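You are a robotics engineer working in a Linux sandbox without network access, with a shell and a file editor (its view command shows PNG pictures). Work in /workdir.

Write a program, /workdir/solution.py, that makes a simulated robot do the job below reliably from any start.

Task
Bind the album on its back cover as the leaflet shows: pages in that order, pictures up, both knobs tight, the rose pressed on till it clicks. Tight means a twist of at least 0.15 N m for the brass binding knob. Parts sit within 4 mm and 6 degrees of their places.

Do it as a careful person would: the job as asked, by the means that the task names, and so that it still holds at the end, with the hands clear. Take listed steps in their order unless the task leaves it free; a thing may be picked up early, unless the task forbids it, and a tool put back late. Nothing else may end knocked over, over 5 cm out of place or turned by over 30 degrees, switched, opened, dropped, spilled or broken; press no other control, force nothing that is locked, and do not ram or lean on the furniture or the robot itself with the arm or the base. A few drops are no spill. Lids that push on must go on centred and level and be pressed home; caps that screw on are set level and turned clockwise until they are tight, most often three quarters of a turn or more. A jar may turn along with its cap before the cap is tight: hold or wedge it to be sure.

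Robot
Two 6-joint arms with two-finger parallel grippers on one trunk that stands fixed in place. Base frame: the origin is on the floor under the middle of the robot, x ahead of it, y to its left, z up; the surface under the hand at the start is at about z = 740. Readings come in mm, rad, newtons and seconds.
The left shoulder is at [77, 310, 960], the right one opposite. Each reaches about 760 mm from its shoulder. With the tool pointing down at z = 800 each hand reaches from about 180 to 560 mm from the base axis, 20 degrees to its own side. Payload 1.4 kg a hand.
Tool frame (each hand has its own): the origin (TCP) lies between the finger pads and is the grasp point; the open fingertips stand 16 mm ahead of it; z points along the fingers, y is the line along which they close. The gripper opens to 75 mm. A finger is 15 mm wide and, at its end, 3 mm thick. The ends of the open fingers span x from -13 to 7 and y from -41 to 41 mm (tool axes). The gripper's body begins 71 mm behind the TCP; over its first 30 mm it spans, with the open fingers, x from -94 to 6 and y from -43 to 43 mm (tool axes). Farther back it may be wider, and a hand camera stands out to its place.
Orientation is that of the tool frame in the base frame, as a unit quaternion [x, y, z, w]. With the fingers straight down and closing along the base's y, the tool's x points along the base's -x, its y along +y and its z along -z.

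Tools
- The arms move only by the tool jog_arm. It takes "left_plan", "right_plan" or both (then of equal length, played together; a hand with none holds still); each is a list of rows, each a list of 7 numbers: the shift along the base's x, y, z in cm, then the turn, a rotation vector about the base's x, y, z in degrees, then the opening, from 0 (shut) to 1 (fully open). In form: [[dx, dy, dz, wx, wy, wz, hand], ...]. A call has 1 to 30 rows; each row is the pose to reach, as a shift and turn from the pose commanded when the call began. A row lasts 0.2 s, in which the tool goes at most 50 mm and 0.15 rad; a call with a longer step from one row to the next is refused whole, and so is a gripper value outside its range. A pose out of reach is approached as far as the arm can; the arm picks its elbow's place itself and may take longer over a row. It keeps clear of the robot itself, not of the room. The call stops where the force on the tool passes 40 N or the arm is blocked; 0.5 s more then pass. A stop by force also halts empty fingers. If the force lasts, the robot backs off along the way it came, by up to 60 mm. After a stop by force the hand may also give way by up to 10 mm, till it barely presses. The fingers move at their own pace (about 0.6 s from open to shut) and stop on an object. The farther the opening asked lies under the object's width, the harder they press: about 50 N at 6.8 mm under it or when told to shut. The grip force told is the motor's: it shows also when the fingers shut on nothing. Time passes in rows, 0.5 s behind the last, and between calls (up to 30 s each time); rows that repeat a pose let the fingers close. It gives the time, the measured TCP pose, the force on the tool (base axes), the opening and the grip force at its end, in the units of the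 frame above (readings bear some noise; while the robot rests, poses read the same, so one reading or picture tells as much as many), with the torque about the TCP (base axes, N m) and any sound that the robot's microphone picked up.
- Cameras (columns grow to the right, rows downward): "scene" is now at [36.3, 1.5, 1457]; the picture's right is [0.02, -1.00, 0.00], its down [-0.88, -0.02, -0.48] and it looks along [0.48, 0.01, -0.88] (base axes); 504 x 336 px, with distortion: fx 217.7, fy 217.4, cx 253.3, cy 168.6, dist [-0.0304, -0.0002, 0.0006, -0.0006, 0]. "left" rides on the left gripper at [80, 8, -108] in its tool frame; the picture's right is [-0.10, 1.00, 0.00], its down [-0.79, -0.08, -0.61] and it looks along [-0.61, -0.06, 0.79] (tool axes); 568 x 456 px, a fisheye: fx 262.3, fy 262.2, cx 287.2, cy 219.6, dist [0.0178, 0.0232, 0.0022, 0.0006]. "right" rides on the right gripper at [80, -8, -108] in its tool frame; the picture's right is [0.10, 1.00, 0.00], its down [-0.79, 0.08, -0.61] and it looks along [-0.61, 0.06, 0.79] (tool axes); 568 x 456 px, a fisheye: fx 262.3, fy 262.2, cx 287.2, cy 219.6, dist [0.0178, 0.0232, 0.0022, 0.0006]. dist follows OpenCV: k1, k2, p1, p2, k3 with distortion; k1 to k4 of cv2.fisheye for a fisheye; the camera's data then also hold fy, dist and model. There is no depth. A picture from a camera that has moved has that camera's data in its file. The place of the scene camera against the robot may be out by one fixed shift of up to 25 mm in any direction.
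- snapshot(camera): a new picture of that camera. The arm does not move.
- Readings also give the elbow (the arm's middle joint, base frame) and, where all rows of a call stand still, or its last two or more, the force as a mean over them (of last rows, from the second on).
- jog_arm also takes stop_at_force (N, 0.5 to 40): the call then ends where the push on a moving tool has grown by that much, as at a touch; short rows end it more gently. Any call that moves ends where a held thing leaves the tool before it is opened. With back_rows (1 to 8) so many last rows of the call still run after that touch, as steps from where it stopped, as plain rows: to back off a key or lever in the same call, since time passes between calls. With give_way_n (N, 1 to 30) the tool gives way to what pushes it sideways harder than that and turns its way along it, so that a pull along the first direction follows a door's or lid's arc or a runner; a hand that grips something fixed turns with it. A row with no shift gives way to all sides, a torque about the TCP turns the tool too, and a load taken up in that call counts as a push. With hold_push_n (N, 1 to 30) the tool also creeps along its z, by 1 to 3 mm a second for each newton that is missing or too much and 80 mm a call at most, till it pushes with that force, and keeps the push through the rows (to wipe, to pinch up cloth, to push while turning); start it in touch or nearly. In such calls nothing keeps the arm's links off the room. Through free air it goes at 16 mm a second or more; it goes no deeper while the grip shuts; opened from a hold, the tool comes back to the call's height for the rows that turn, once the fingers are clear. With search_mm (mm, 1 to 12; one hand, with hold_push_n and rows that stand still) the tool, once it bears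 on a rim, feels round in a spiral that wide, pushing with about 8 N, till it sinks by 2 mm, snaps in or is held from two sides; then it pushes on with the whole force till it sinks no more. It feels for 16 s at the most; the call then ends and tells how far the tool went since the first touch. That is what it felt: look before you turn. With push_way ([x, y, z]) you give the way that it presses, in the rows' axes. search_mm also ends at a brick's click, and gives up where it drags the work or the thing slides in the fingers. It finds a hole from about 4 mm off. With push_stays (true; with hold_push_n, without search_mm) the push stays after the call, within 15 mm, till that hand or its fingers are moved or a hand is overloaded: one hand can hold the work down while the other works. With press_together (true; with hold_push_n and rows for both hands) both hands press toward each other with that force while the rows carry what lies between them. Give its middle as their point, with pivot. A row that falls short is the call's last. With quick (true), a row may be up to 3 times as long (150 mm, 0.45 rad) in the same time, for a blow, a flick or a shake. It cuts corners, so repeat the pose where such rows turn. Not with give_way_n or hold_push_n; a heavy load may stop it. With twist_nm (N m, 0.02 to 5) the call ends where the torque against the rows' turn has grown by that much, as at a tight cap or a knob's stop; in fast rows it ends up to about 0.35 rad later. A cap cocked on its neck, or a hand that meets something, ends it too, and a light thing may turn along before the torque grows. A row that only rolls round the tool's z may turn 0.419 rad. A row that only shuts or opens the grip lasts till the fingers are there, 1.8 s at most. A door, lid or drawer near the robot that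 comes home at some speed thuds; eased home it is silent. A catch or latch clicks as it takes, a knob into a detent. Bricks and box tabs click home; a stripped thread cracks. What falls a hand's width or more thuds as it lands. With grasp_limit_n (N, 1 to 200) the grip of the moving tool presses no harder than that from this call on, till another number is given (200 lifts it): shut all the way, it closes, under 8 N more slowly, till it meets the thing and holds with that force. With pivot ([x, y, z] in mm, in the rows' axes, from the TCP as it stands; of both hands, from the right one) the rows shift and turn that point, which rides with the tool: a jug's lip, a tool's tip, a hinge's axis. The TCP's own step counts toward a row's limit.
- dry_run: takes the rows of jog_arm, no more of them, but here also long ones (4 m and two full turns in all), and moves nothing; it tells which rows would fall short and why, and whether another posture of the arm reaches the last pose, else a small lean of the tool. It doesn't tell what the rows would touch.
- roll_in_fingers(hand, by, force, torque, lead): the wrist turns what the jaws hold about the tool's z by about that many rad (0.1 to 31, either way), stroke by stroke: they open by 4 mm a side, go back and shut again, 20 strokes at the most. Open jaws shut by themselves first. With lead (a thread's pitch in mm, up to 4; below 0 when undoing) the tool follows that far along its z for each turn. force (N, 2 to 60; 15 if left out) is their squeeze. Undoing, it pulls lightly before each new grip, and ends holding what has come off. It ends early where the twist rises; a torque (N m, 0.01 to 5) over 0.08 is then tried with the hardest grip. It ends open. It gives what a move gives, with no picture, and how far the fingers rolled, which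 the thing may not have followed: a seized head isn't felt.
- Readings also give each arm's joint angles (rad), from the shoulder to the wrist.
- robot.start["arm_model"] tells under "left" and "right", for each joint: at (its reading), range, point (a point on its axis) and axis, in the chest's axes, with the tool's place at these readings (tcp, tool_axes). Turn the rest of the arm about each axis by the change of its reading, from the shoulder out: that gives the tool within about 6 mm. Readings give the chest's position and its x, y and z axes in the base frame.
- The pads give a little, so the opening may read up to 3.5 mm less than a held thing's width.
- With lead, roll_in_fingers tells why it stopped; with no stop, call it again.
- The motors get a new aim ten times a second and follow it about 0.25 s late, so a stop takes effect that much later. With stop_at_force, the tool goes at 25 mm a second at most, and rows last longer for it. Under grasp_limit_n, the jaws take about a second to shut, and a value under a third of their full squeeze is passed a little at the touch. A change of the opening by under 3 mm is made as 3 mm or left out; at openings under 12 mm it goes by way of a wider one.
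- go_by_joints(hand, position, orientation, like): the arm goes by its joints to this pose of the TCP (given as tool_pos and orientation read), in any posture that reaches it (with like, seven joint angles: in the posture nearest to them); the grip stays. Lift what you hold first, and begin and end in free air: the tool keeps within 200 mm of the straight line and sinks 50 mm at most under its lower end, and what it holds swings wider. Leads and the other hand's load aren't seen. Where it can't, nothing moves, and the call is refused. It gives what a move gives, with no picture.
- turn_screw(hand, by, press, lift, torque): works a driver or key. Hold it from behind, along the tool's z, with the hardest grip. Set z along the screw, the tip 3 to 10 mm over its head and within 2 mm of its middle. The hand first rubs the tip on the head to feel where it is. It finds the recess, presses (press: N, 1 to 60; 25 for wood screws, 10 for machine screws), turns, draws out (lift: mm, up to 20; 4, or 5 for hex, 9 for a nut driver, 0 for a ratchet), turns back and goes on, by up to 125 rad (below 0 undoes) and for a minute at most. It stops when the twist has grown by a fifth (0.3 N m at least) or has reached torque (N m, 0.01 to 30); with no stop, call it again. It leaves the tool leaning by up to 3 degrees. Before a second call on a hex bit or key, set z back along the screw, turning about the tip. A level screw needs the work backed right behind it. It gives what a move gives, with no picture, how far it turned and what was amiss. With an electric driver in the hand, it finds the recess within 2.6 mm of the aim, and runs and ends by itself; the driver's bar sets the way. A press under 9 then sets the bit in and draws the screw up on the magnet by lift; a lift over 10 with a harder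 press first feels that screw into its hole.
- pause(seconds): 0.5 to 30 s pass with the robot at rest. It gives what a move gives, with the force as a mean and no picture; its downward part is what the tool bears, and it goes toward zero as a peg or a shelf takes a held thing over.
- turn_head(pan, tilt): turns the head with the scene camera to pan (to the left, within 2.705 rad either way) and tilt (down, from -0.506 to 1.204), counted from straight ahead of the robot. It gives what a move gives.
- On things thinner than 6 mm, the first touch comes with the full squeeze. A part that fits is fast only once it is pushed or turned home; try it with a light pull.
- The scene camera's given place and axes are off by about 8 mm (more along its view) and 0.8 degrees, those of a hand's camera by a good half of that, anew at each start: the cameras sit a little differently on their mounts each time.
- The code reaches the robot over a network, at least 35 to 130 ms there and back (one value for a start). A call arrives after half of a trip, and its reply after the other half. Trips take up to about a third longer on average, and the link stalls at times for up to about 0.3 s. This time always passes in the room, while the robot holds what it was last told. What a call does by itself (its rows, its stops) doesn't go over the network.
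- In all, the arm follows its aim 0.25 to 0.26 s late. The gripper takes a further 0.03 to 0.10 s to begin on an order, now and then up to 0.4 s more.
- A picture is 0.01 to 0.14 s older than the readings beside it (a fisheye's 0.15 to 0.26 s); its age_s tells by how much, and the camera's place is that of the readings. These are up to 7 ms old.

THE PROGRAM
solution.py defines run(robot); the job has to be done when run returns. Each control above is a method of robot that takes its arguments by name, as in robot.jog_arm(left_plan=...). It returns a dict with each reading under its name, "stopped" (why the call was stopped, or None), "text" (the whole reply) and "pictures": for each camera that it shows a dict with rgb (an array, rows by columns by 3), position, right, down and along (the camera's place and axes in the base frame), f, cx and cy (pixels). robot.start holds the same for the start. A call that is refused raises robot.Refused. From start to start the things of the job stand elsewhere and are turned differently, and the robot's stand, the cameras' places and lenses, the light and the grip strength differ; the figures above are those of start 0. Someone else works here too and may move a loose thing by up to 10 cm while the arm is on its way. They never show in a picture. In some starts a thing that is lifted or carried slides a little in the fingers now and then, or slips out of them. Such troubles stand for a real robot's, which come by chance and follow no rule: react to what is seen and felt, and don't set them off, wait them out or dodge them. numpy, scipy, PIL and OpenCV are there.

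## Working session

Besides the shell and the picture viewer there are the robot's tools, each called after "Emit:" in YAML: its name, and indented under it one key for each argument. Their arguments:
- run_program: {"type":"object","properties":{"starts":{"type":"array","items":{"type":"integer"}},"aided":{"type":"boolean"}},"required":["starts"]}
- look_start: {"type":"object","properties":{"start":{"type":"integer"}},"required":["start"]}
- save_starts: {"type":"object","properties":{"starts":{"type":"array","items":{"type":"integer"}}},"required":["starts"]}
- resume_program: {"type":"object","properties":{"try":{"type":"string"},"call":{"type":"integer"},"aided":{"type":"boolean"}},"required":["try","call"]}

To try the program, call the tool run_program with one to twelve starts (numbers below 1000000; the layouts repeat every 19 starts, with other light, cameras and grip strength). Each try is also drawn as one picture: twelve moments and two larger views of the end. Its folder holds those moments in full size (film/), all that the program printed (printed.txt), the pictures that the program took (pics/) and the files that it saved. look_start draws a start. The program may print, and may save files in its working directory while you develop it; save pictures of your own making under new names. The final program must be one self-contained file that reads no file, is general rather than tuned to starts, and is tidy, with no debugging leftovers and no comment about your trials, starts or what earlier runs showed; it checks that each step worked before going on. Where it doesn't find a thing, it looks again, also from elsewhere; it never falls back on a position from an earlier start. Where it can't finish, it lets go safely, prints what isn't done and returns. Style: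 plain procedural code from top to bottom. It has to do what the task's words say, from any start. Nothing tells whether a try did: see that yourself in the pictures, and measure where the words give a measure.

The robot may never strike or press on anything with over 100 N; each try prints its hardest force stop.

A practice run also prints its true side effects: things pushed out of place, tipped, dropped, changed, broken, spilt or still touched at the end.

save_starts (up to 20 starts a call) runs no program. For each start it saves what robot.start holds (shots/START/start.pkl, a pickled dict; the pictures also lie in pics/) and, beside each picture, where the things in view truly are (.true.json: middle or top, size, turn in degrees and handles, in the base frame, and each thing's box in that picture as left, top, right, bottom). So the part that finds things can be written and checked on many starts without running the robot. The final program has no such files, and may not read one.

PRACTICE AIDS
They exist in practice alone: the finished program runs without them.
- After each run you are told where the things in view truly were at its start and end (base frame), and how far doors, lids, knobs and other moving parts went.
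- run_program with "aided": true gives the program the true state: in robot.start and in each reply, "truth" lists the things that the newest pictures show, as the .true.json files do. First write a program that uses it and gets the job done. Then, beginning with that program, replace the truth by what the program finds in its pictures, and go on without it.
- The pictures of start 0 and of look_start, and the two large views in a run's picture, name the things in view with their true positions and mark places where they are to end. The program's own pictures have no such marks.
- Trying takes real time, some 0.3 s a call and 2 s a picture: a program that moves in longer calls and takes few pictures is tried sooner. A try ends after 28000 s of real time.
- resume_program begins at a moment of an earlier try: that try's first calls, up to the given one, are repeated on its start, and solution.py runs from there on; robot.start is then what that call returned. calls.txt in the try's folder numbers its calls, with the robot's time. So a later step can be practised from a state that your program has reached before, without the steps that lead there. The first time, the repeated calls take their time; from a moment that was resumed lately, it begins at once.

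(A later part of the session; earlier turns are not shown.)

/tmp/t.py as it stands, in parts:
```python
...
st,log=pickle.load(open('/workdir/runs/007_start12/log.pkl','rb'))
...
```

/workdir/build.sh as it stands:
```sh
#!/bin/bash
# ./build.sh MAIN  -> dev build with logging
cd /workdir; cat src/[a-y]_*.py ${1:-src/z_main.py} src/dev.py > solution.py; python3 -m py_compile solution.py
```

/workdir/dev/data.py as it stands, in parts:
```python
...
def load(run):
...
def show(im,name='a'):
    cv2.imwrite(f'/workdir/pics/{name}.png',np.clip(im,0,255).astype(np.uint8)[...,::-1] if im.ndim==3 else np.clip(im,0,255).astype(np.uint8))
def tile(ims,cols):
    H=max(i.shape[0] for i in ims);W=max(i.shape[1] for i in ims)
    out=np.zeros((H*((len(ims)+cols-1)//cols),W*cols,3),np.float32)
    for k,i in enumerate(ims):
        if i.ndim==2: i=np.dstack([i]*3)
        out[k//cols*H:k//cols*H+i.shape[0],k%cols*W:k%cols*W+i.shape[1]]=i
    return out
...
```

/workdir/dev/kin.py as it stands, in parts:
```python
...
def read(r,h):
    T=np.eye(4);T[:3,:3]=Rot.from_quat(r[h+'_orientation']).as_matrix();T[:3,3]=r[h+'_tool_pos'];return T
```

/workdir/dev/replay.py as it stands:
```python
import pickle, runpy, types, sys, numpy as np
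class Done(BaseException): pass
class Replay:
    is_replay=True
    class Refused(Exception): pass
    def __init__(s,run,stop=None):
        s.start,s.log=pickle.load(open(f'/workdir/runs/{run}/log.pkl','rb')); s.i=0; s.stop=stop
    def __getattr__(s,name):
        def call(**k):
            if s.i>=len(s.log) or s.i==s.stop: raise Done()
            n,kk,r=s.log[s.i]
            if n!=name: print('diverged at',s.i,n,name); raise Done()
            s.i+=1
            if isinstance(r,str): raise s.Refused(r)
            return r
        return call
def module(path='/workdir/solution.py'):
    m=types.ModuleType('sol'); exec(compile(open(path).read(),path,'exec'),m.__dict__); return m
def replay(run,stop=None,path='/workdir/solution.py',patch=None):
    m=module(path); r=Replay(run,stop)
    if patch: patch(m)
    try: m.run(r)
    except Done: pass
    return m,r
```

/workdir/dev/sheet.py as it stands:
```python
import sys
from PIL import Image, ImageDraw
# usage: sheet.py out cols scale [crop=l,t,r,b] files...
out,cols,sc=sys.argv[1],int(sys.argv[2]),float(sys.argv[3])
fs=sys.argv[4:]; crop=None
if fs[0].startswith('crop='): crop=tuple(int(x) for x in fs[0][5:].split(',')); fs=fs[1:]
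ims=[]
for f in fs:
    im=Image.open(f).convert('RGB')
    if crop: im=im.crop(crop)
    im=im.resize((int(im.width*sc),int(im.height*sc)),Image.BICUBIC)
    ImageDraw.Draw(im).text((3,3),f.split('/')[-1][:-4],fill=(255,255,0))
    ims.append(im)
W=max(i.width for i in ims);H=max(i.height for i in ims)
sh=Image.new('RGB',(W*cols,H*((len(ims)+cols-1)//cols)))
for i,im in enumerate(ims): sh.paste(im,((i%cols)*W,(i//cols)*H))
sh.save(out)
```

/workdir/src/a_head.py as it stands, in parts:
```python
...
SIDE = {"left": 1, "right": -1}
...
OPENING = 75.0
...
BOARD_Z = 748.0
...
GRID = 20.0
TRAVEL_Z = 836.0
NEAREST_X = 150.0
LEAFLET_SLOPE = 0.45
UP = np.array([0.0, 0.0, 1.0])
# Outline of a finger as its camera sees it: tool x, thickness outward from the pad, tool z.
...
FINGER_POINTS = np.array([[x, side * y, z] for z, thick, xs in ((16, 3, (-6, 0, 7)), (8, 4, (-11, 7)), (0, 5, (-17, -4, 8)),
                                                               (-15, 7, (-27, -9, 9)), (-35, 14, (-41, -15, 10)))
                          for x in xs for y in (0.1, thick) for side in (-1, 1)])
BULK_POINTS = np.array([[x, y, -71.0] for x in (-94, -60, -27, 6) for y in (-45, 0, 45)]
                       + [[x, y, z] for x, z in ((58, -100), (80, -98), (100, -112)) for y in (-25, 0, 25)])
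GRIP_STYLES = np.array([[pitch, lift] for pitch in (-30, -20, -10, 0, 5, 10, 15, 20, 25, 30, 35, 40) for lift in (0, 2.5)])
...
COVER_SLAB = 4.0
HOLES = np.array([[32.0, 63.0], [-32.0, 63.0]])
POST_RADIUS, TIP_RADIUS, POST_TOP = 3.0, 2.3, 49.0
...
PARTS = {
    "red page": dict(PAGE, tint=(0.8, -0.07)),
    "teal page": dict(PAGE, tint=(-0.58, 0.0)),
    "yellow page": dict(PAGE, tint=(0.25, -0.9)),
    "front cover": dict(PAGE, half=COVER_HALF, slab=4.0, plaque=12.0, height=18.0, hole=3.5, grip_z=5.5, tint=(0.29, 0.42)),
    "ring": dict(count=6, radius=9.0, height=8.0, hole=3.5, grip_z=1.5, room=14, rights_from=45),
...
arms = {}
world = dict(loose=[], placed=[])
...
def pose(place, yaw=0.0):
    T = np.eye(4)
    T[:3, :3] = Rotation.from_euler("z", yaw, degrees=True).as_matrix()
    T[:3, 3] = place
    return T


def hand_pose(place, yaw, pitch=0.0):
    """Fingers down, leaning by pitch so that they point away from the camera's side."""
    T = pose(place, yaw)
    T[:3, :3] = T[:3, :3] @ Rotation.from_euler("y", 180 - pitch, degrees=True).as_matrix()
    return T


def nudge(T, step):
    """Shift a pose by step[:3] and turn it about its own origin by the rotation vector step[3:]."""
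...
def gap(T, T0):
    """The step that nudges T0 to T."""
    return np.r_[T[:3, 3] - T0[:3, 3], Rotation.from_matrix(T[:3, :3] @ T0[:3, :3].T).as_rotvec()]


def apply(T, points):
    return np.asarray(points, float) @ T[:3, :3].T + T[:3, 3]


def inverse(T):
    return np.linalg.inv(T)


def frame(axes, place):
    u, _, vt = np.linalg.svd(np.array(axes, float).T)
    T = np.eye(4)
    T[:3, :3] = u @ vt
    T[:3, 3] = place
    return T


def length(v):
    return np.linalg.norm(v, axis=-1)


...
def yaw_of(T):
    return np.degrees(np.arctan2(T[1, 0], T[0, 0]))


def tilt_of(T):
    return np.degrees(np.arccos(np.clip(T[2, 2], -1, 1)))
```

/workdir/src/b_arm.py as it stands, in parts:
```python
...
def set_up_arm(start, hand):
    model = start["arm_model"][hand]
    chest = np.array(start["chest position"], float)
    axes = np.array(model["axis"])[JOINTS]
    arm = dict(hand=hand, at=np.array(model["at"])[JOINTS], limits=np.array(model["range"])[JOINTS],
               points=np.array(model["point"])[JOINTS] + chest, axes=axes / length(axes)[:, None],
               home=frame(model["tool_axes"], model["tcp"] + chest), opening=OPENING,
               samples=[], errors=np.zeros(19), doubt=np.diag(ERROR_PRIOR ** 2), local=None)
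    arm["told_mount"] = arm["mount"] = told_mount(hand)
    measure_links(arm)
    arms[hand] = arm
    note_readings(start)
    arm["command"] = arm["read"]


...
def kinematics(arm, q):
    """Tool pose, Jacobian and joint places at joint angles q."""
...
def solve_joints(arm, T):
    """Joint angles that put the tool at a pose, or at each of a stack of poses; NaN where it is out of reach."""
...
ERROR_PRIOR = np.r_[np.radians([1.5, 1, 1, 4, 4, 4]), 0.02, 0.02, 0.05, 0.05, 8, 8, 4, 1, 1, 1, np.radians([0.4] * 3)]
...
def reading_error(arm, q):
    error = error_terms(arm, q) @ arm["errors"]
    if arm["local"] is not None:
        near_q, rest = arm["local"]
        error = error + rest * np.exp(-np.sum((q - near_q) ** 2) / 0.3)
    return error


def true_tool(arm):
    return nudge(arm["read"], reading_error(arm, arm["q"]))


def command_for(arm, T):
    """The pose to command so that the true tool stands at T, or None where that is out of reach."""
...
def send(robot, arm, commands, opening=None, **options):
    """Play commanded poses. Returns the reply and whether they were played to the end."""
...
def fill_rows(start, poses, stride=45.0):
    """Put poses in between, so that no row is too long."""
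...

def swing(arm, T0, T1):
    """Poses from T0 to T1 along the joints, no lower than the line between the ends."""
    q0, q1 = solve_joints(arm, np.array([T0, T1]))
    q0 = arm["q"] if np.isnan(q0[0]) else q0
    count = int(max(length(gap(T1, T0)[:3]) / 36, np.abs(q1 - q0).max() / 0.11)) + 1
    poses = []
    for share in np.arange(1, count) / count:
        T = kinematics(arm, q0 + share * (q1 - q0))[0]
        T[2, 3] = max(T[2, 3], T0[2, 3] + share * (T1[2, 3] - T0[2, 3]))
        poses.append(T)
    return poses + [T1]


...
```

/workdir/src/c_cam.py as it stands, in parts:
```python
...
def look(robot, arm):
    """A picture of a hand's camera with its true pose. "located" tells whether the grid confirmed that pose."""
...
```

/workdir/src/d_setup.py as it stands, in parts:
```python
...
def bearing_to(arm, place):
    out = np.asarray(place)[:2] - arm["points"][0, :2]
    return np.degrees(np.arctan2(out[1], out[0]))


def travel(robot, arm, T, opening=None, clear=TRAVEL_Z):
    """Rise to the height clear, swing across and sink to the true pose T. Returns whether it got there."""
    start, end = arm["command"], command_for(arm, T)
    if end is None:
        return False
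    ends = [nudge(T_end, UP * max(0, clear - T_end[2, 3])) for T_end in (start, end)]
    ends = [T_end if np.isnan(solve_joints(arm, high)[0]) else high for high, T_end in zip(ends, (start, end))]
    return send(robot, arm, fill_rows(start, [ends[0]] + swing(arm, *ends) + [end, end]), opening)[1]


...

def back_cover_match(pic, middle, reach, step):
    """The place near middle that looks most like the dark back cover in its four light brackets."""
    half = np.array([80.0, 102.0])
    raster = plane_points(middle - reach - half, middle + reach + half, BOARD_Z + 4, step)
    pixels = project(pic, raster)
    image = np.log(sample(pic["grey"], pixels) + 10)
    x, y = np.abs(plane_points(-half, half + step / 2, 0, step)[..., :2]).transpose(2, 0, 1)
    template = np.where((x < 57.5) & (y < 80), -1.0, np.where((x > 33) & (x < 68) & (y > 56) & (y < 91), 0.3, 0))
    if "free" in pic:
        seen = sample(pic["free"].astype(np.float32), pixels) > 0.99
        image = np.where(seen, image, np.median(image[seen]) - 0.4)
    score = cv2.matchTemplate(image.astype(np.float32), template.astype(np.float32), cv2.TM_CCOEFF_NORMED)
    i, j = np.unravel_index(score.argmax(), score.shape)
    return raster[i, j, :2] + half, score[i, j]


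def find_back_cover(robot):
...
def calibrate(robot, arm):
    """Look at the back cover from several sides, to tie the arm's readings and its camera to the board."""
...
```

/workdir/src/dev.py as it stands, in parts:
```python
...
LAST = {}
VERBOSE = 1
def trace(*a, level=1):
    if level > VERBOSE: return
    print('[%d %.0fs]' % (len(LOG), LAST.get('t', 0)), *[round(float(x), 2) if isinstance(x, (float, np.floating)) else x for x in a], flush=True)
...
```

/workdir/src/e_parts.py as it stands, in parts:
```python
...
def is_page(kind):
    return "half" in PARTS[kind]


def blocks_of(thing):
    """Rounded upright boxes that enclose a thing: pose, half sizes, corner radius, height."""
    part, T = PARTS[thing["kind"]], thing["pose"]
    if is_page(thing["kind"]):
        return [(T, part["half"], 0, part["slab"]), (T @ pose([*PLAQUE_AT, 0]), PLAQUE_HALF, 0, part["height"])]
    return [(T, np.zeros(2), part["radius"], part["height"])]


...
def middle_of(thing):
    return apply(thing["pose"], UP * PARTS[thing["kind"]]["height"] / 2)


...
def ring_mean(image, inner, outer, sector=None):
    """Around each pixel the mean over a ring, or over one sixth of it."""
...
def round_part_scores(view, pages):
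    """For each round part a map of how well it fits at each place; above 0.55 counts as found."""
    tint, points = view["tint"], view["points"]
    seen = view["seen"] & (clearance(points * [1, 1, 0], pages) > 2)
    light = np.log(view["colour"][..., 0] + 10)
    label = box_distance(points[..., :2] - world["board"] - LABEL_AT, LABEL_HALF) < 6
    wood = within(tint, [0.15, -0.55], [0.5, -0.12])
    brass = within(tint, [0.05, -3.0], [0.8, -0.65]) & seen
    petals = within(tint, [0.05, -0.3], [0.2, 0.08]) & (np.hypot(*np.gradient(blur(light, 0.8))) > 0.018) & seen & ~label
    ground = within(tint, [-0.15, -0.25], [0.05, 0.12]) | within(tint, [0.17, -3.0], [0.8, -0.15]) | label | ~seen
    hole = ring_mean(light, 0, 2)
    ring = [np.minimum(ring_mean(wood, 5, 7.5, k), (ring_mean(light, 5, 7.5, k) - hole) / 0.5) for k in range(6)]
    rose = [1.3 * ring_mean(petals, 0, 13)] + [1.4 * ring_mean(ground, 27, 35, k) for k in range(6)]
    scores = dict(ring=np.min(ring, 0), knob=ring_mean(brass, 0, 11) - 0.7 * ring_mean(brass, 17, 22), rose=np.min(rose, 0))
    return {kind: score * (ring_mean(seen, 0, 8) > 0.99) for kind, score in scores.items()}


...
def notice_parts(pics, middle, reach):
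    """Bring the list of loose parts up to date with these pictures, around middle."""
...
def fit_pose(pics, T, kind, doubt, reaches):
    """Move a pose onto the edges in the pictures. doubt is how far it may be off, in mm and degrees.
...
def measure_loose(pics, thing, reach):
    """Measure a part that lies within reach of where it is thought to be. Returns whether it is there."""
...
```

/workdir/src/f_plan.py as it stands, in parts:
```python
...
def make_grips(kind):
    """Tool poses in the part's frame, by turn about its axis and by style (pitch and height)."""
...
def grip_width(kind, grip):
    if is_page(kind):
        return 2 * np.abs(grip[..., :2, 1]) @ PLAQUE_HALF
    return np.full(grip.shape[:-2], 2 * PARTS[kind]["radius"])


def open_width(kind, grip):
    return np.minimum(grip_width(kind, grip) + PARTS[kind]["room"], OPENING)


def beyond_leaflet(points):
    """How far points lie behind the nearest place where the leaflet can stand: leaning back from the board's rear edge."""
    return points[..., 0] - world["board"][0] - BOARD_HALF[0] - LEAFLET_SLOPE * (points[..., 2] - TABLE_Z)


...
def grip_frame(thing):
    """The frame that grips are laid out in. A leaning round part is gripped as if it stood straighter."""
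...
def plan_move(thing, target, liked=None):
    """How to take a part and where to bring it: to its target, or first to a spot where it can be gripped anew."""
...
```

View /workdir/start0/pics/000_scene.png

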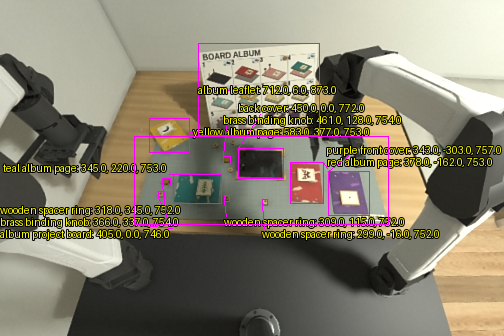

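```bash
cd /workdir && python3 - <<'EOF'
import re
p='src/b_arm.py'; s=open(p).read()
s=s[:s.index('def swing(arm')]
s=s.replace('''samples=[], errors=np.zeros(19), doubt=np.diag(ERROR_PRIOR ** 2), local=None)''','''samples=[], errors=np.zeros(19), doubt=np.diag(ERROR_PRIOR ** 2), local=None, load=None, parked=False)''')
s+='''def hand_outline(arm):
    """Outer points of the hand and of what it holds, in the tool frame."""
    points = [FINGER_POINTS + np.sign(FINGER_POINTS) * [0, arm["opening"] / 2, 0], BULK_POINTS]
    if arm["load"]:
        for T, half, radius, _ in blocks_of(dict(arm["load"], pose=arm["load"]["in_hand"])):
            points.append(apply(T, [[x, y, 0] * np.r_[half + radius, 0] for x in (-1, 1) for y in (-1, 1)]))
    return np.vstack(points)


def keep_clear(arm, command, wall=True):
    """Raise a commanded pose over the album and draw it back from the leaflet, within the arm's reach."""
    q = solve_joints(arm, command)
    points = apply(nudge(command, reading_error(arm, arm["q"] if np.isnan(q[0]) else q)), hand_outline(arm))
    rise = max(0, CLEAR_Z - points[:, 2].min())
    back = max(0, beyond_leaflet(points + rise * UP).max() + 12) if wall and "board" in world else 0
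    command = nudge(command, [-back, 0, rise])
    inward = np.r_[arm["points"][0, :2] - command[:2, 3], 0]
    for pull in range(0, 60, 5):
        T = nudge(command, inward * pull / length(inward))
        if solve_joints(arm, T)[2] > 0.4:
            return T
    return command


def swing(arm, T0, T1):
    """Poses from T0 to T1 along the joints, no lower than the line between the ends."""
    q0, q1 = solve_joints(arm, np.array([T0, T1]))
    q0 = arm["q"] if np.isnan(q0[0]) else q0
    count = int(max(length(gap(T1, T0)[:3]) / 36, np.abs(q1 - q0).max() / 0.11)) + 1
    poses = [T0]
    for share in np.arange(1, count) / count:
        T = kinematics(arm, q0 + share * (q1 - q0))[0]
        T[2, 3] = max(T[2, 3], T0[2, 3] + share * (T1[2, 3] - T0[2, 3]))
        poses.append(T)
    return poses + [T1]


def travel(robot, arm, T, opening=None):
    """Rise, swing across and sink to the true pose T, with the other arm out of the way. Returns whether it got there."""
    end = command_for(arm, T)
    if end is None:
        return False
    for other in arms.values():
        if other is not arm and not other["parked"] and "board" in world:
            arm["parked"] = True
            park(robot, other)
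    arm["parked"] = False
    for _ in range(2):
        start, over = keep_clear(arm, arm["command"], False), keep_clear(arm, end, False)
        way = [keep_clear(arm, T) for T in swing(arm, start, over)]
        if send(robot, arm, fill_rows(arm["command"], [start, *way, over, over, end]), opening)[1]:
            return True
    return False


def park(robot, arm):
    side = SIDE[arm["hand"]]
    arm["parked"] = travel(robot, arm, hand_pose([270, 430 * side, 960], 20 * side), OPENING)


def slide(robot, arm, step, opening=None, **options):
    """Shift the tool in a straight line from where it is commanded. Returns whether it went all the way."""
    return send(robot, arm, fill_rows(arm["command"], [nudge(arm["command"], step)], 15), opening, **options)[1]


def set_fingers(robot, arm, opening, **options):
    send(robot, arm, [arm["command"]] * 2, opening, **options)


def come_down(robot, arm, command, point, **options):
    """Sink onto a commanded pose, always by the same stroke, so that the joints' friction acts alike each time."""
    out = np.r_[command[:2, 3] - arm["points"][0, :2], 0]
    turn = 0.045 * out / length(out) + 0.03 * UP
    high = nudge(command, 18 * UP)
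    rocked = nudge(high, np.r_[np.cross(turn, high[:3, 3] - apply(high, point)), turn])
    rows = fill_rows(arm["command"], [rocked, rocked, high, nudge(command, 9 * UP), command])
    return send(robot, arm, rows, **options)[1]
'''
open(p,'w').write(s)
p='src/d_setup.py'; s=open(p).read()
a=s.index('def travel('); b=s.index('def back_cover_match')
s=s[:a]+s[b:]
s+='''

def survey(robot, arm):
    """Pictures of the arm's side of the board."""
    pics = []
    for dx, dy, pitch in ((-110, 150, 0), (-110, 350, 0), (20, 380, 20), (20, 150, 20)):
        place = np.maximum(world["jig"] + [dx, dy * SIDE[arm["hand"]]], [320, -np.inf])
        poses = [hand_pose([place[0] - back, place[1], 910], bearing_to(arm, place) / 2, pitch) for back in range(0, 200, 20)]
        for T, q in zip(poses, solve_joints(arm, np.array(poses))):
            if q[2] > 0.6:
                if travel(robot, arm, T, 0):
                    pics.append(look(robot, arm))
                break
    return pics
'''
open(p,'w').write(s)
p='src/a_head.py'; s=open(p).read()
s=s.replace('TRAVEL_Z = 836.0\n','TRAVEL_Z = 836.0\nCLEAR_Z = 818.0\nLAG = np.array([0, 0, 2.8])\n')
open(p,'w').write(s)
p='src/e_parts.py'; s=open(p).read()
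s=s.replace('''rose = [1.3 * ring_mean(petals, 0, 13)]''','''rose = [0.95 * ring_mean(petals, 0, 13)]''').replace('[1.4 * ring_mean(ground, 27, 35, k)','[1.0 * ring_mean(ground, 27, 35, k)')
open(p,'w').write(s)
EOF
cat > src/g_act.py <<'EOF'


# ---------------------------------------------------------------- taking and setting down

def remove(things, thing):
    things[:] = [other for other in things if other is not thing]


def look_at_load(robot, arm):
    """Look, and measure how the held part sits in the fingers. Returns the picture, or None if the part isn't seen."""
    pic, thing = look(robot, arm), arm["load"]
    T = pic["tool"] @ thing["in_hand"]
    doubt = [3, 3, 1, 3, 3, 3] if is_page(thing["kind"]) else [2, 2, 0.1, 0.5, 0.5, 0.01]
    T, share = fit_pose([pic], T, thing["kind"], doubt, (5, 3, 2, 2))
    trace("load", thing["kind"], gap(inverse(pic["tool"]) @ T, thing["in_hand"]) * [1, 1, 1, 57.3, 57.3, 57.3], share, pic["score"], level=2)
    if share < 0.5:
        return None
    thing.update(pose=T, seen_in_hand=inverse(pic["tool"]) @ T)
    return pic


def fetch(robot, thing, plan, target):
    """Go over a part, measure it and lift it. Returns the plan it is held by, or None."""
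    kind = thing["kind"]
    for _ in range(3):
        arm, key = plan["arm"], plan["key"]
        tool = grip_frame(thing) @ plan["grip"]
        thing["failed"] = thing.get("failed", []) + [key]
        if not travel(robot, arm, nudge(tool, 40 * UP), open_width(kind, plan["grip"])):
            return None
        pic = look(robot, arm)
        if not measure_loose([pic], thing, 4):
            notice_parts([pic], middle_of(thing)[:2], np.array([200, 200]))
            return None
        thing["failed"].pop()
        plan = plan_move(thing, target, key)
        if plan is None:
            return None
        if plan["key"] == key:
            break
    else:
        return None
    tool = grip_frame(thing) @ plan["grip"]
    command = command_for(arm, nudge(tool, 6 * UP - LAG))
    come_down(robot, arm, command, [0, 0, 16])
    pic = look(robot, arm)
    measure_loose([pic], thing, 2)
    tool = grip_frame(thing) @ plan["grip"]
    miss = gap(nudge(tool, 6 * UP), pic["tool"])
    trace("grip miss", miss * [1, 1, 1, 57.3, 57.3, 57.3], arm["force"], level=2)
    slide(robot, arm, miss - np.r_[6 * UP, 0, 0, 0])
    trace("at grip", gap(true_tool(arm), tool) * [1, 1, 1, 57.3, 57.3, 57.3], arm["force"], level=2)
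    set_fingers(robot, arm, 0)
    pic = look(robot, arm)
    trace("shut", gap(pic["tool"], tool) * [1, 1, 1, 57.3, 57.3, 57.3], arm["force"], arm["width"], level=2)
    if abs(arm["width"] - grip_width(kind, plan["grip"]) + 1.5) > 4:
        thing["failed"].append(key)
        set_fingers(robot, arm, open_width(kind, plan["grip"]))
        slide(robot, arm, 40 * UP)
        return None
    T = fit_pose([pic], thing["pose"], kind, [2, 2, 0.02, 0.02, 0.02, 3], (5, 3, 2, 2))[0]
    thing["in_hand"] = inverse(pic["tool"]) @ T
    arm["load"] = thing
    remove(world["loose"], thing)
    slide(robot, arm, 20 * UP)
    look_at_load(robot, arm)
    return plan


def let_go(robot, arm, plan):
    thing, arm["load"] = arm["load"], None
    set_fingers(robot, arm, open_width(thing["kind"], plan["grip"]))
    slide(robot, arm, 45 * UP)
    return thing


def put_down(robot, arm, plan):
    thing = arm["load"]
    tool = plan["goal"] @ inverse(thing["in_hand"])
    travel(robot, arm, nudge(tool, 25 * UP))
    look_at_load(robot, arm)
    come_down(robot, arm, command_for(arm, nudge(tool, -LAG)), [0, 0, 16])
    let_go(robot, arm, plan)
    thing.update(pose=plan["goal"], failed=[])
    world["loose"].append(thing)


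def line_up(robot, arm, goal, points, tolerance):
    """Bring the held part to the pose goal, till these points of it are within tolerance. Returns whether they are."""
    thing = arm["load"]
    tool = goal @ inverse(thing["in_hand"])
    if not travel(robot, arm, nudge(tool, 18 * UP)):
        return False
    if not look_at_load(robot, arm):
        return False
    command = command_for(arm, nudge(goal @ inverse(thing["seen_in_hand"]), -LAG))
    for count in range(8):
        come_down(robot, arm, command, apply(thing["in_hand"], points.mean(0)))
        pic = look_at_load(robot, arm)
        if not pic:
            return False
        miss = apply(goal, points) - apply(thing["pose"], points)
        trace("miss", miss.ravel(), tilt_of(thing["pose"]), arm["force"], level=2)
        if length(miss[:, :2]).max() < tolerance + 0.04 * count and np.abs(miss[:, 2]).max() < 1.5 and tilt_of(thing["pose"]) < 1.5:
            return True
        command = nudge(command, gap(goal @ inverse(thing["seen_in_hand"]), pic["tool"]) / (1 + count / 2))
    return True


def holes_of(kind):
    return np.c_[HOLES, [0, 0]] if is_page(kind) else np.zeros((1, 3))


def thread_on(robot, arm, plan):
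    """Slip the held page or ring over its posts and lower it onto the stack."""
    thing, goal = arm["load"], plan["goal"]
    kind = thing["kind"]
    over = nudge(goal, UP * (BOARD_Z + POST_TOP + 2.5 - goal[2, 3]))
    if not line_up(robot, arm, over, holes_of(kind), 0.6):
        return False
    z0 = arm["read"][2, 3]
    for k in range(3):
        slide(robot, arm, -3.5 * UP)
        trace("sink", arm["read"][2, 3] - z0, arm["force"], level=2)
    look_at_load(robot, arm)
    trace("entered", (apply(thing["pose"], holes_of(kind)) - apply(over, holes_of(kind))).ravel(), tilt_of(thing["pose"]), level=2)
    slide(robot, arm, UP * (goal[2, 3] - thing["pose"][2, 3]), stop_at_force=10)
    look_at_load(robot, arm)
    trace("down", (apply(thing["pose"], holes_of(kind)) - apply(goal, holes_of(kind))).ravel(), tilt_of(thing["pose"]), arm["force"], level=2)
    let_go(robot, arm, plan)
    pic = look(robot, arm)
    T, share = fit_pose([pic], goal, kind, [2, 2, 2, 2, 2, 2] if is_page(kind) else [2, 2, .02, .02, .02, .02], (4, 3, 2, 2))
    trace("placed", kind, gap(T, goal) * [1, 1, 1, 57.3, 57.3, 57.3], share)
    thing["pose"] = goal
    world["placed"].append(thing)
    measure_album([pic])
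    return True


def measure_album(pics):
    T, share = fit_pose(pics, world["album"], "album", [1, 1, 0.02, 0.02, 0.02, 0.6], (4, 3, 2, 2))
    trace("album", T[:2, 3] - world["jig"], yaw_of(T), share, level=2)
    if share > 0.5:
        world["album"] = T
EOF
cat > src/z_main.py <<'EOF'


# ---------------------------------------------------------------- the job

def steps():
    z = COVER_SLAB
    for page in ("red page", "teal page", "yellow page"):
        yield page, [0, 0, z]
        z += PARTS[page]["slab"]
        for hole in HOLES:
            yield "ring", [*hole, z]
        z += PARTS["ring"]["height"]
    yield "front cover", [0, 0, z]


def do_step(robot, kind, place):
    for _ in range(5):
        target = world["album"] @ pose(place)
        options = [(plan_move(thing, target), thing) for thing in world["loose"] if thing["kind"] == kind]
        options = [option for option in options if option[0]]
        if not options:
            return False
        plan, thing = min(options, key=lambda option: option[0]["cost"])
        trace("STEP", kind, plan["arm"]["hand"], GRIP_STYLES[plan["key"][2]], plan["cost"], plan["relay"], thing["pose"][:3, 3])
        plan = fetch(robot, thing, plan, target)
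        if plan is None:
            continue
        if plan["relay"]:
            put_down(robot, plan["arm"], plan)
        else:
            return thread_on(robot, plan["arm"], plan)
    return False


def run(robot):
    for kind in PARTS:
        PARTS[kind]["grips"] = make_grips(kind)
    for hand in SIDE:
        set_up_arm(robot.start, hand)
    for arm in arms.values():
        park(robot, arm)
    if not find_back_cover(robot):
        return
    pics = []
    for arm in arms.values():
        pics += calibrate(robot, arm)
        world.setdefault("album", pose([*world["jig"], BOARD_Z]))
        pics += survey(robot, arm)
    measure_album([pic for pic in pics if pic["located"]])
    notice_parts(pics, world["board"], np.array([280, 560]))
    trace([t["kind"] for t in world["loose"]])
    for kind, place in steps():
        if not do_step(robot, kind, place):
            print("failed at", kind)
            return
    for arm in arms.values():
        park(robot, arm)
EOF
sed -i 's/^VERBOSE = 1/VERBOSE = 2/' src/dev.py
./build.sh && echo ok
```

```text
ok
```

Emit:
run_program:
  starts: [8]

```text
start 8: the program ran to its end; ended at 117 s after 71 calls; force stops 0; side effects: album ring3 is still touched; picture: runs/010_start8/film.png
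truly, at the start (base frame, mm): red album page middle [445.0, -70.0, 753.0], turned -90.0 degrees; wooden spacer ring middle [338.0, 485.0, 752.0], turned -31.0 degrees; wooden spacer ring middle [281.0, 48.0, 752.0], turned -47.0 degrees; teal album page middle [295.0, 370.0, 753.0], turned -90.0 degrees; wooden spacer ring middle [263.0, 209.0, 752.0], turned -108.0 degrees; wooden spacer ring middle [299.0, 144.0, 752.0], turned 127.0 degrees; yellow album page middle [445.0, 370.0, 753.0], turned -90.0 degrees; wooden spacer ring middle [427.0, 263.0, 752.0], turned -28.0 degrees; wooden spacer ring middle [295.0, 259.0, 752.0], turned 83.0 degrees; purple front cover middle [295.0, -70.0, 757.0], turned -90.0 degrees; brass binding knob middle [445.0, 547.0, 754.0], turned -85.0 degrees; brass binding knob middle [499.0, 549.0, 754.0], turned 10.0 degrees; white cover rose middle [399.0, -284.0, 750.0], turned 80.0 degrees; album project board middle [355.0, 150.0, 746.0], turned -90.0 degrees; back cover middle [400.0, 150.0, 772.0], turned -90.0 degrees; album leaflet middle [664.0, 185.0, 873.0], turned -97.0 degrees
truly, at the end (base frame, mm): red album page middle [399.0, 151.0, 757.0], turned -90.0 degrees; wooden spacer ring middle [338.0, 485.0, 752.0], turned -31.0 degrees; wooden spacer ring middle [281.0, 48.0, 752.0], turned -47.0 degrees; teal album page middle [295.0, 370.0, 753.0], turned -90.0 degrees; wooden spacer ring middle [433.0, 212.0, 823.0], turned -146.0 degrees; wooden spacer ring middle [299.0, 144.0, 752.0], turned 127.0 degrees; yellow album page middle [445.0, 370.0, 753.0], turned -90.0 degrees; wooden spacer ring middle [427.0, 263.0, 752.0], turned -28.0 degrees; wooden spacer ring middle [295.0, 259.0, 752.0], turned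 83.0 degrees; purple front cover middle [295.0, -70.0, 757.0], turned -90.0 degrees; brass binding knob middle [445.0, 547.0, 754.0], turned -85.0 degrees; brass binding knob middle [499.0, 549.0, 754.0], turned 10.0 degrees; white cover rose middle [399.0, -284.0, 750.0], turned 80.0 degrees; back cover middle [400.0, 150.0, 772.0], turned -90.0 degrees; album project board middle [355.0, 150.0, 746.0], turned -90.0 degrees; album leaflet middle [664.0, 185.0, 873.0], turned -97.0 degrees
68s] ring [1.0, 1.0, 1.0, 1.0, 1.0, 1.0] rest 0.18
[33 68s] knob [1.0, 1.0] rest 0.04
[33 68s] rose [0.9] rest 0.34
[33 68s] ['red page', 'teal page', 'yellow page', 'front cover', 'ring', 'ring', 'ring', 'ring', 'ring', 'ring', 'knob', 'knob', 'rose']
[33 68s] STEP red page right [25.  0.] 4.98 False [426.5 -73.  748. ]
[35 74s] measured red page [431.31 -71.79 747.46] -0.06 0.34 0.94
[37 76s] measured red page [431.4  -71.78 747.54] 0.0 0.33 0.98
[37 76s] grip miss [-3.25  2.28  0.74 -0.42  0.02  0.55] [0.6 0.  1.2]
[38 78s] at grip [-0.15  1.05  0.18  0.11 -0.11  0.12] [-0.2  0.   1.5]
[40 79s] shut [ 0.39  0.63  0.04 -0.15 -0.48 -0.11] [-0.37 -0.75  0.49] 49.0
[42 80s] load red page [ 0.43  0.03 -0.34  0.06 -0.19  0.04] 0.97 50.77
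[44 84s] load red page [ 0.34  0.11 -0.2   0.13 -0.03 -0.02] 0.93 34.31
[46 86s] load red page [ 0.45  0.1  -0.31  0.2   0.03 -0.02] 0.92 38.71
[46 86s] miss [-2.03  1.89 -0.71 -2.04  1.49 -1.12] 0.38 [-1.4 -1.1 -0.5]
[48 88s] load red page [ 0.41  0.07 -0.27  0.06 -0.06  0.04] 0.96 37.4
[48 88s] miss [0.43 0.63 4.5  0.43 0.76 4.47] 0.11 [ 0.3  0.8 -0.1]
[50 89s] load red page [ 0.43  0.07 -0.25  0.13 -0.01  0.01] 0.94 37.35
[50 89s] miss [ 0.42 -0.2  -0.31  0.42  0.04 -0.22] 0.23 [ 0.8  1.6 -0.1]
[51 90s] sink -3.2 [ 0.  -1.2  0. ]
[52 91s] sink -5.2 [ 0.  -0.5  1. ]
[53 92s] sink -9.2 [ 0.6  0.3 -0.5]
[54 92s] load red page [ 0.39  0.09 -0.3   0.05 -0.16 -0.03] 0.98 39.95
[54 92s] entered [-0.72  0.88 -8.09 -0.72  0.51 -8.56] 0.4
[55 94s] STOPPED stopped in row 2 (right hand): the force on the tool changed by as much as was asked; the commanded pose now lies on the row's line, as far along as the tool got
[56 94s] load red page [ 0.32  0.03 -0.28  0.04 -0.1   0.08] 0.96 39.54
[56 94s] down [-1.39 -0.22 38.25 -1.39 -0.45 38.21] 0.12 [-0.9 -1.3 -0.9]
[59 97s] placed red page [-0.88  0.45  0.19 -0.32  0.4  -0.  ] 0.94
[59 97s] album [0.5  0.89] 0.13 0.68
[59 97s] STEP ring left [5. 0.] 0.53 False [249.  207.5 748. ]
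[62 107s] measured ring [248.5  206.92 748.  ] -0.0 0.0 0.9
[64 109s] measured ring [248.49 206.81 748.  ] -0.0 0.0 0.81
[64 109s] grip miss [-1.75  1.2   2.64 -0.2   0.45  0.33] [-0.3 -0.1  0.3]
[65 110s] at grip [-0.75 -0.03 -0.72 -0.03 -0.08 -0.28] [-1.  -0.3  1.9]
[67 112s] shut [-1.11  0.49 -0.6  -0.04  0.21  0.07] [-0.44  0.14  0.66] 15.8
[69 113s] load ring [ 0.07  0.07 -0.   -0.03  0.05  0.  ] 0.71 64.69
[71 117s] load ring [-0.97 -0.09  0.09  0.02  0.01 -0.  ] 0.38 40.12
failed at ring
[71 117s] cpu 13.73
```

```bash
cd /workdir
ls runs/010_start8/pics | grep png | tr '\n' ' '; python3 dev/sheet.py pics/a.png 3 1 runs/010_start8/pics/{044_right,050_right,056_right,059_right,067_left,071_left}.png
```

```text
000_left.png 000_right.png 000_scene.png 005_scene.png 007_left.png 010_left.png 012_left.png 016_left.png 018_left.png 021_left.png 023_left.png 028_right.png 030_right.png 033_right.png 035_right.png 038_right.png 040_right.png 043_right.png 046_right.png 048_right.png 051_right.png 054_right.png 056_right.png 059_right.png 061_right.png 063_right.png 068_right.png 070_right.png 074_right.png 078_left.png 081_left.png 084_left.png 086_left.png 089_left.png Traceback (most recent call last):
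  File "/workdir/dev/sheet.py", line 9, in <module>
    im=Image.open(f).convert('RGB')
       ~~~~~~~~~~^^^
    fp = builtins.open(filename, "rb")
FileNotFoundError: [Errno 2] No such file or directory: 'runs/010_start8/pics/044_right.png'
```

View /workdir/pics/a.png

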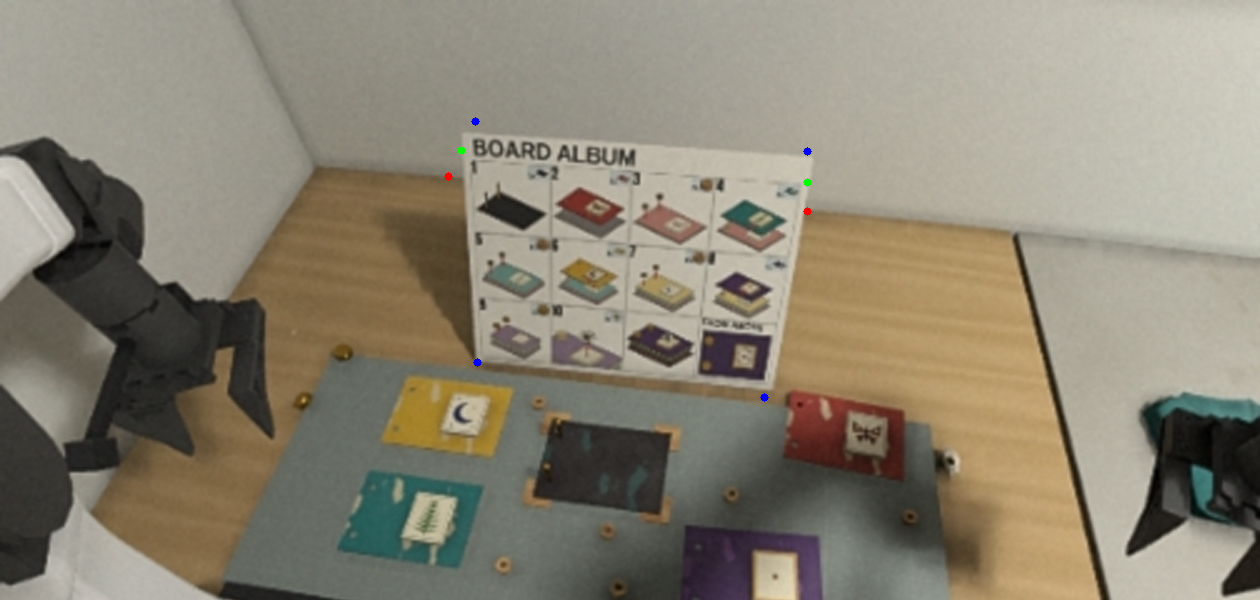

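```bash
cd /workdir && python3 dev/sheet.py pics/a.png 3 1 runs/010_start8/pics/{056_right,063_right,070_right,074_right,084_left,089_left}.png; sed -n 55,75p runs/010_start8/calls.txt | cut -c1-200; python3 - <<'EOF'
import pickle
s,L=pickle.load(open('/workdir/runs/010_start8/log.pkl','rb'))
for i in (52,54): print(L[i][1]); print(L[i][2]['text'])
EOF
```

```text
55 93.9 s jog_arm
56 94.0 s snapshot
57 95.3 s jog_arm
58 96.7 s jog_arm
59 96.8 s snapshot
60 103.1 s jog_arm
61 107.3 s jog_arm
62 107.4 s snapshot
63 109.3 s jog_arm
64 109.4 s snapshot
65 110.5 s jog_arm
66 111.8 s jog_arm
67 111.8 s snapshot
68 113.1 s jog_arm
69 113.2 s snapshot
70 116.6 s jog_arm
71 116.7 s snapshot
{'right_plan': [[0.0, 0.0, -0.35, 0.0, 0.0, 0.0, 0.0]]}
t: 92.0
left_tool_pos: [284.9, 443.9, 958.6]
left_orientation: [-0.199, 0.979, 0.009, 0.043]
left_force: [0.1, -0.5, 0.3]
left_moment: [-0.05, 0.0, 0.02]
left_gripper_width: 74.8
left_gripper_force: 0.0
left_joint angles: [-0.553, 0.07, 0.0, 1.827, 1.159, 1.559, -0.152]
left_elbow: [92.9, 320.0, 1223.0]
right_tool_pos: [394.7, 125.5, 814.3]
right_orientation: [-0.007, 0.979, 0.009, 0.203]
right_force: [0.6, 0.3, -0.5]
right_moment: [-0.01, -0.02, -0.02]
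right_gripper_width: 49.0
right_gripper_force: 56.3
right_joint angles: [0.939, 1.084, 0.0, 0.838, 0.955, 1.885, 0.883]
right_elbow: [208.9, -96.0, 1084.0]
right joints allow a turn about the tool's z of: [1.047, -2.967]
chest position: [0.2, 0.2, 959.9]
chest axes: [[1.0, 0.0, 0.0], [0.0, 1.0, 0.0], [0.0, 0.0, 1.0]]
head pan, tilt: [0.148, 0.998]
{'right_plan': [[0.0, 0.0, -1.3059964919294544, 0.0, 0.0, 0.0, 0.0], [0.0, 0.0, -2.61199298385892, 0.0, 0.0, 0.0, 0.0], [0.0, 0.0, -3.9179894757883744, 0.0, 0.0, 0.0, 0.0]], 'stop_at_force': 10}
t: 93.9
left_tool_pos: [285.0, 444.0, 958.5]
left_orientation: [-0.199, 0.979, 0.009, 0.043]
left_force: [0.3, 1.3, 1.2]
left_moment: [-0.02, -0.01, 0.03]
left_gripper_width: 74.8
left_gripper_force: 0.0
left_joint angles: [-0.553, 0.07, 0.0, 1.827, 1.159, 1.559, -0.152]
left_elbow: [92.9, 320.0, 1223.0]
right_tool_pos: [393.4, 124.7, 813.1]
right_orientation: [-0.007, 0.979, 0.009, 0.201]
right_force: [-0.9, -1.3, -0.9]
right_moment: [-0.02, 0.01, 0.0]
right_gripper_width: 49.0
right_gripper_force: 56.0
right_joint angles: [0.939, 1.08, 0.0, 0.848, 0.949, 1.881, 0.885]
right_elbow: [208.9, -96.0, 1084.0]
right joints allow a turn about the tool's z of: [1.047, -2.967]
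chest position: [0.2, 0.2, 959.9]
chest axes: [[1.0, 0.0, 0.0], [0.0, 1.0, 0.0], [0.0, 0.0, 1.0]]
head pan, tilt: [0.148, 0.998]
stopped in row 2 (right hand): the force on the tool changed by as much as was asked; the commanded pose now lies on the row's line, as far along as the tool got
```

View /workdir/pics/a.png

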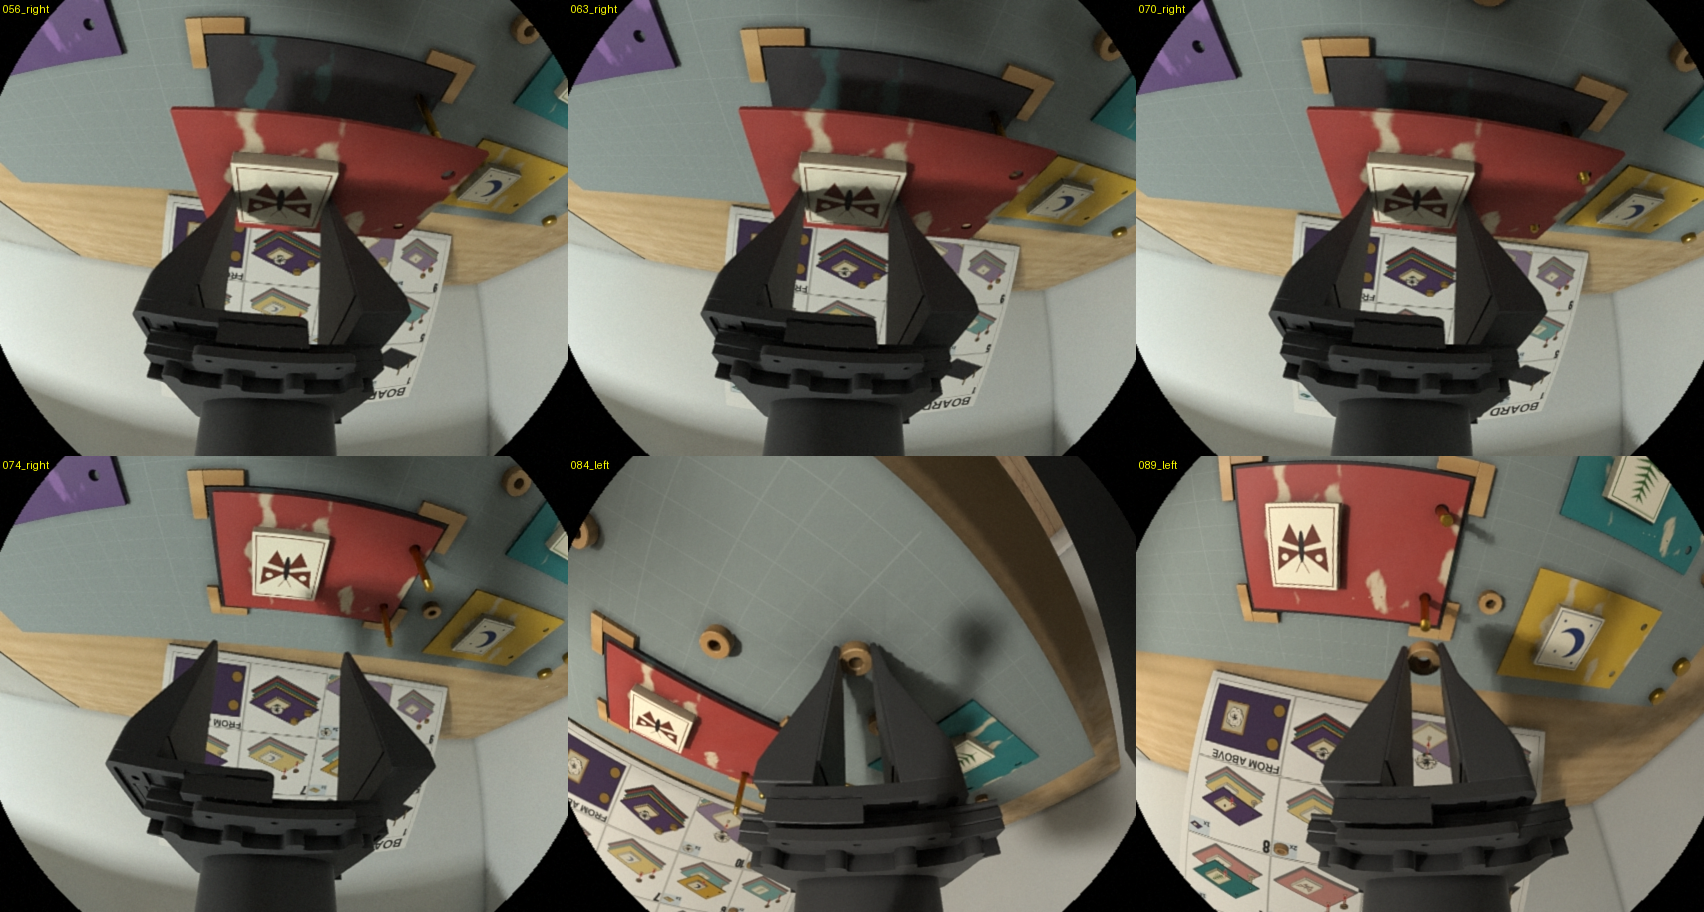

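```bash
cd /workdir && python3 - <<'EOF'
import cv2,numpy as np,sys
sys.path.insert(0,'dev')
from data import *
def crop(n,u,v,h=30,z=9):
    im=cv2.imread(f'runs/010_start8/pics/{n}.png')[...,::-1].astype(np.float32)
    c=im[v-h:v+h,u-h:u+h]; return cv2.resize(255*(c/255)**0.7,None,fx=z,fy=z,interpolation=cv2.INTER_CUBIC)
show(tile([crop('074_right',422,112),crop('074_right',388,168),crop('089_left',288,180),crop('070_right',448,177),crop('084_left',286,205),crop('084_left',174,338)],3))
EOF
```

```text
(no output)
```

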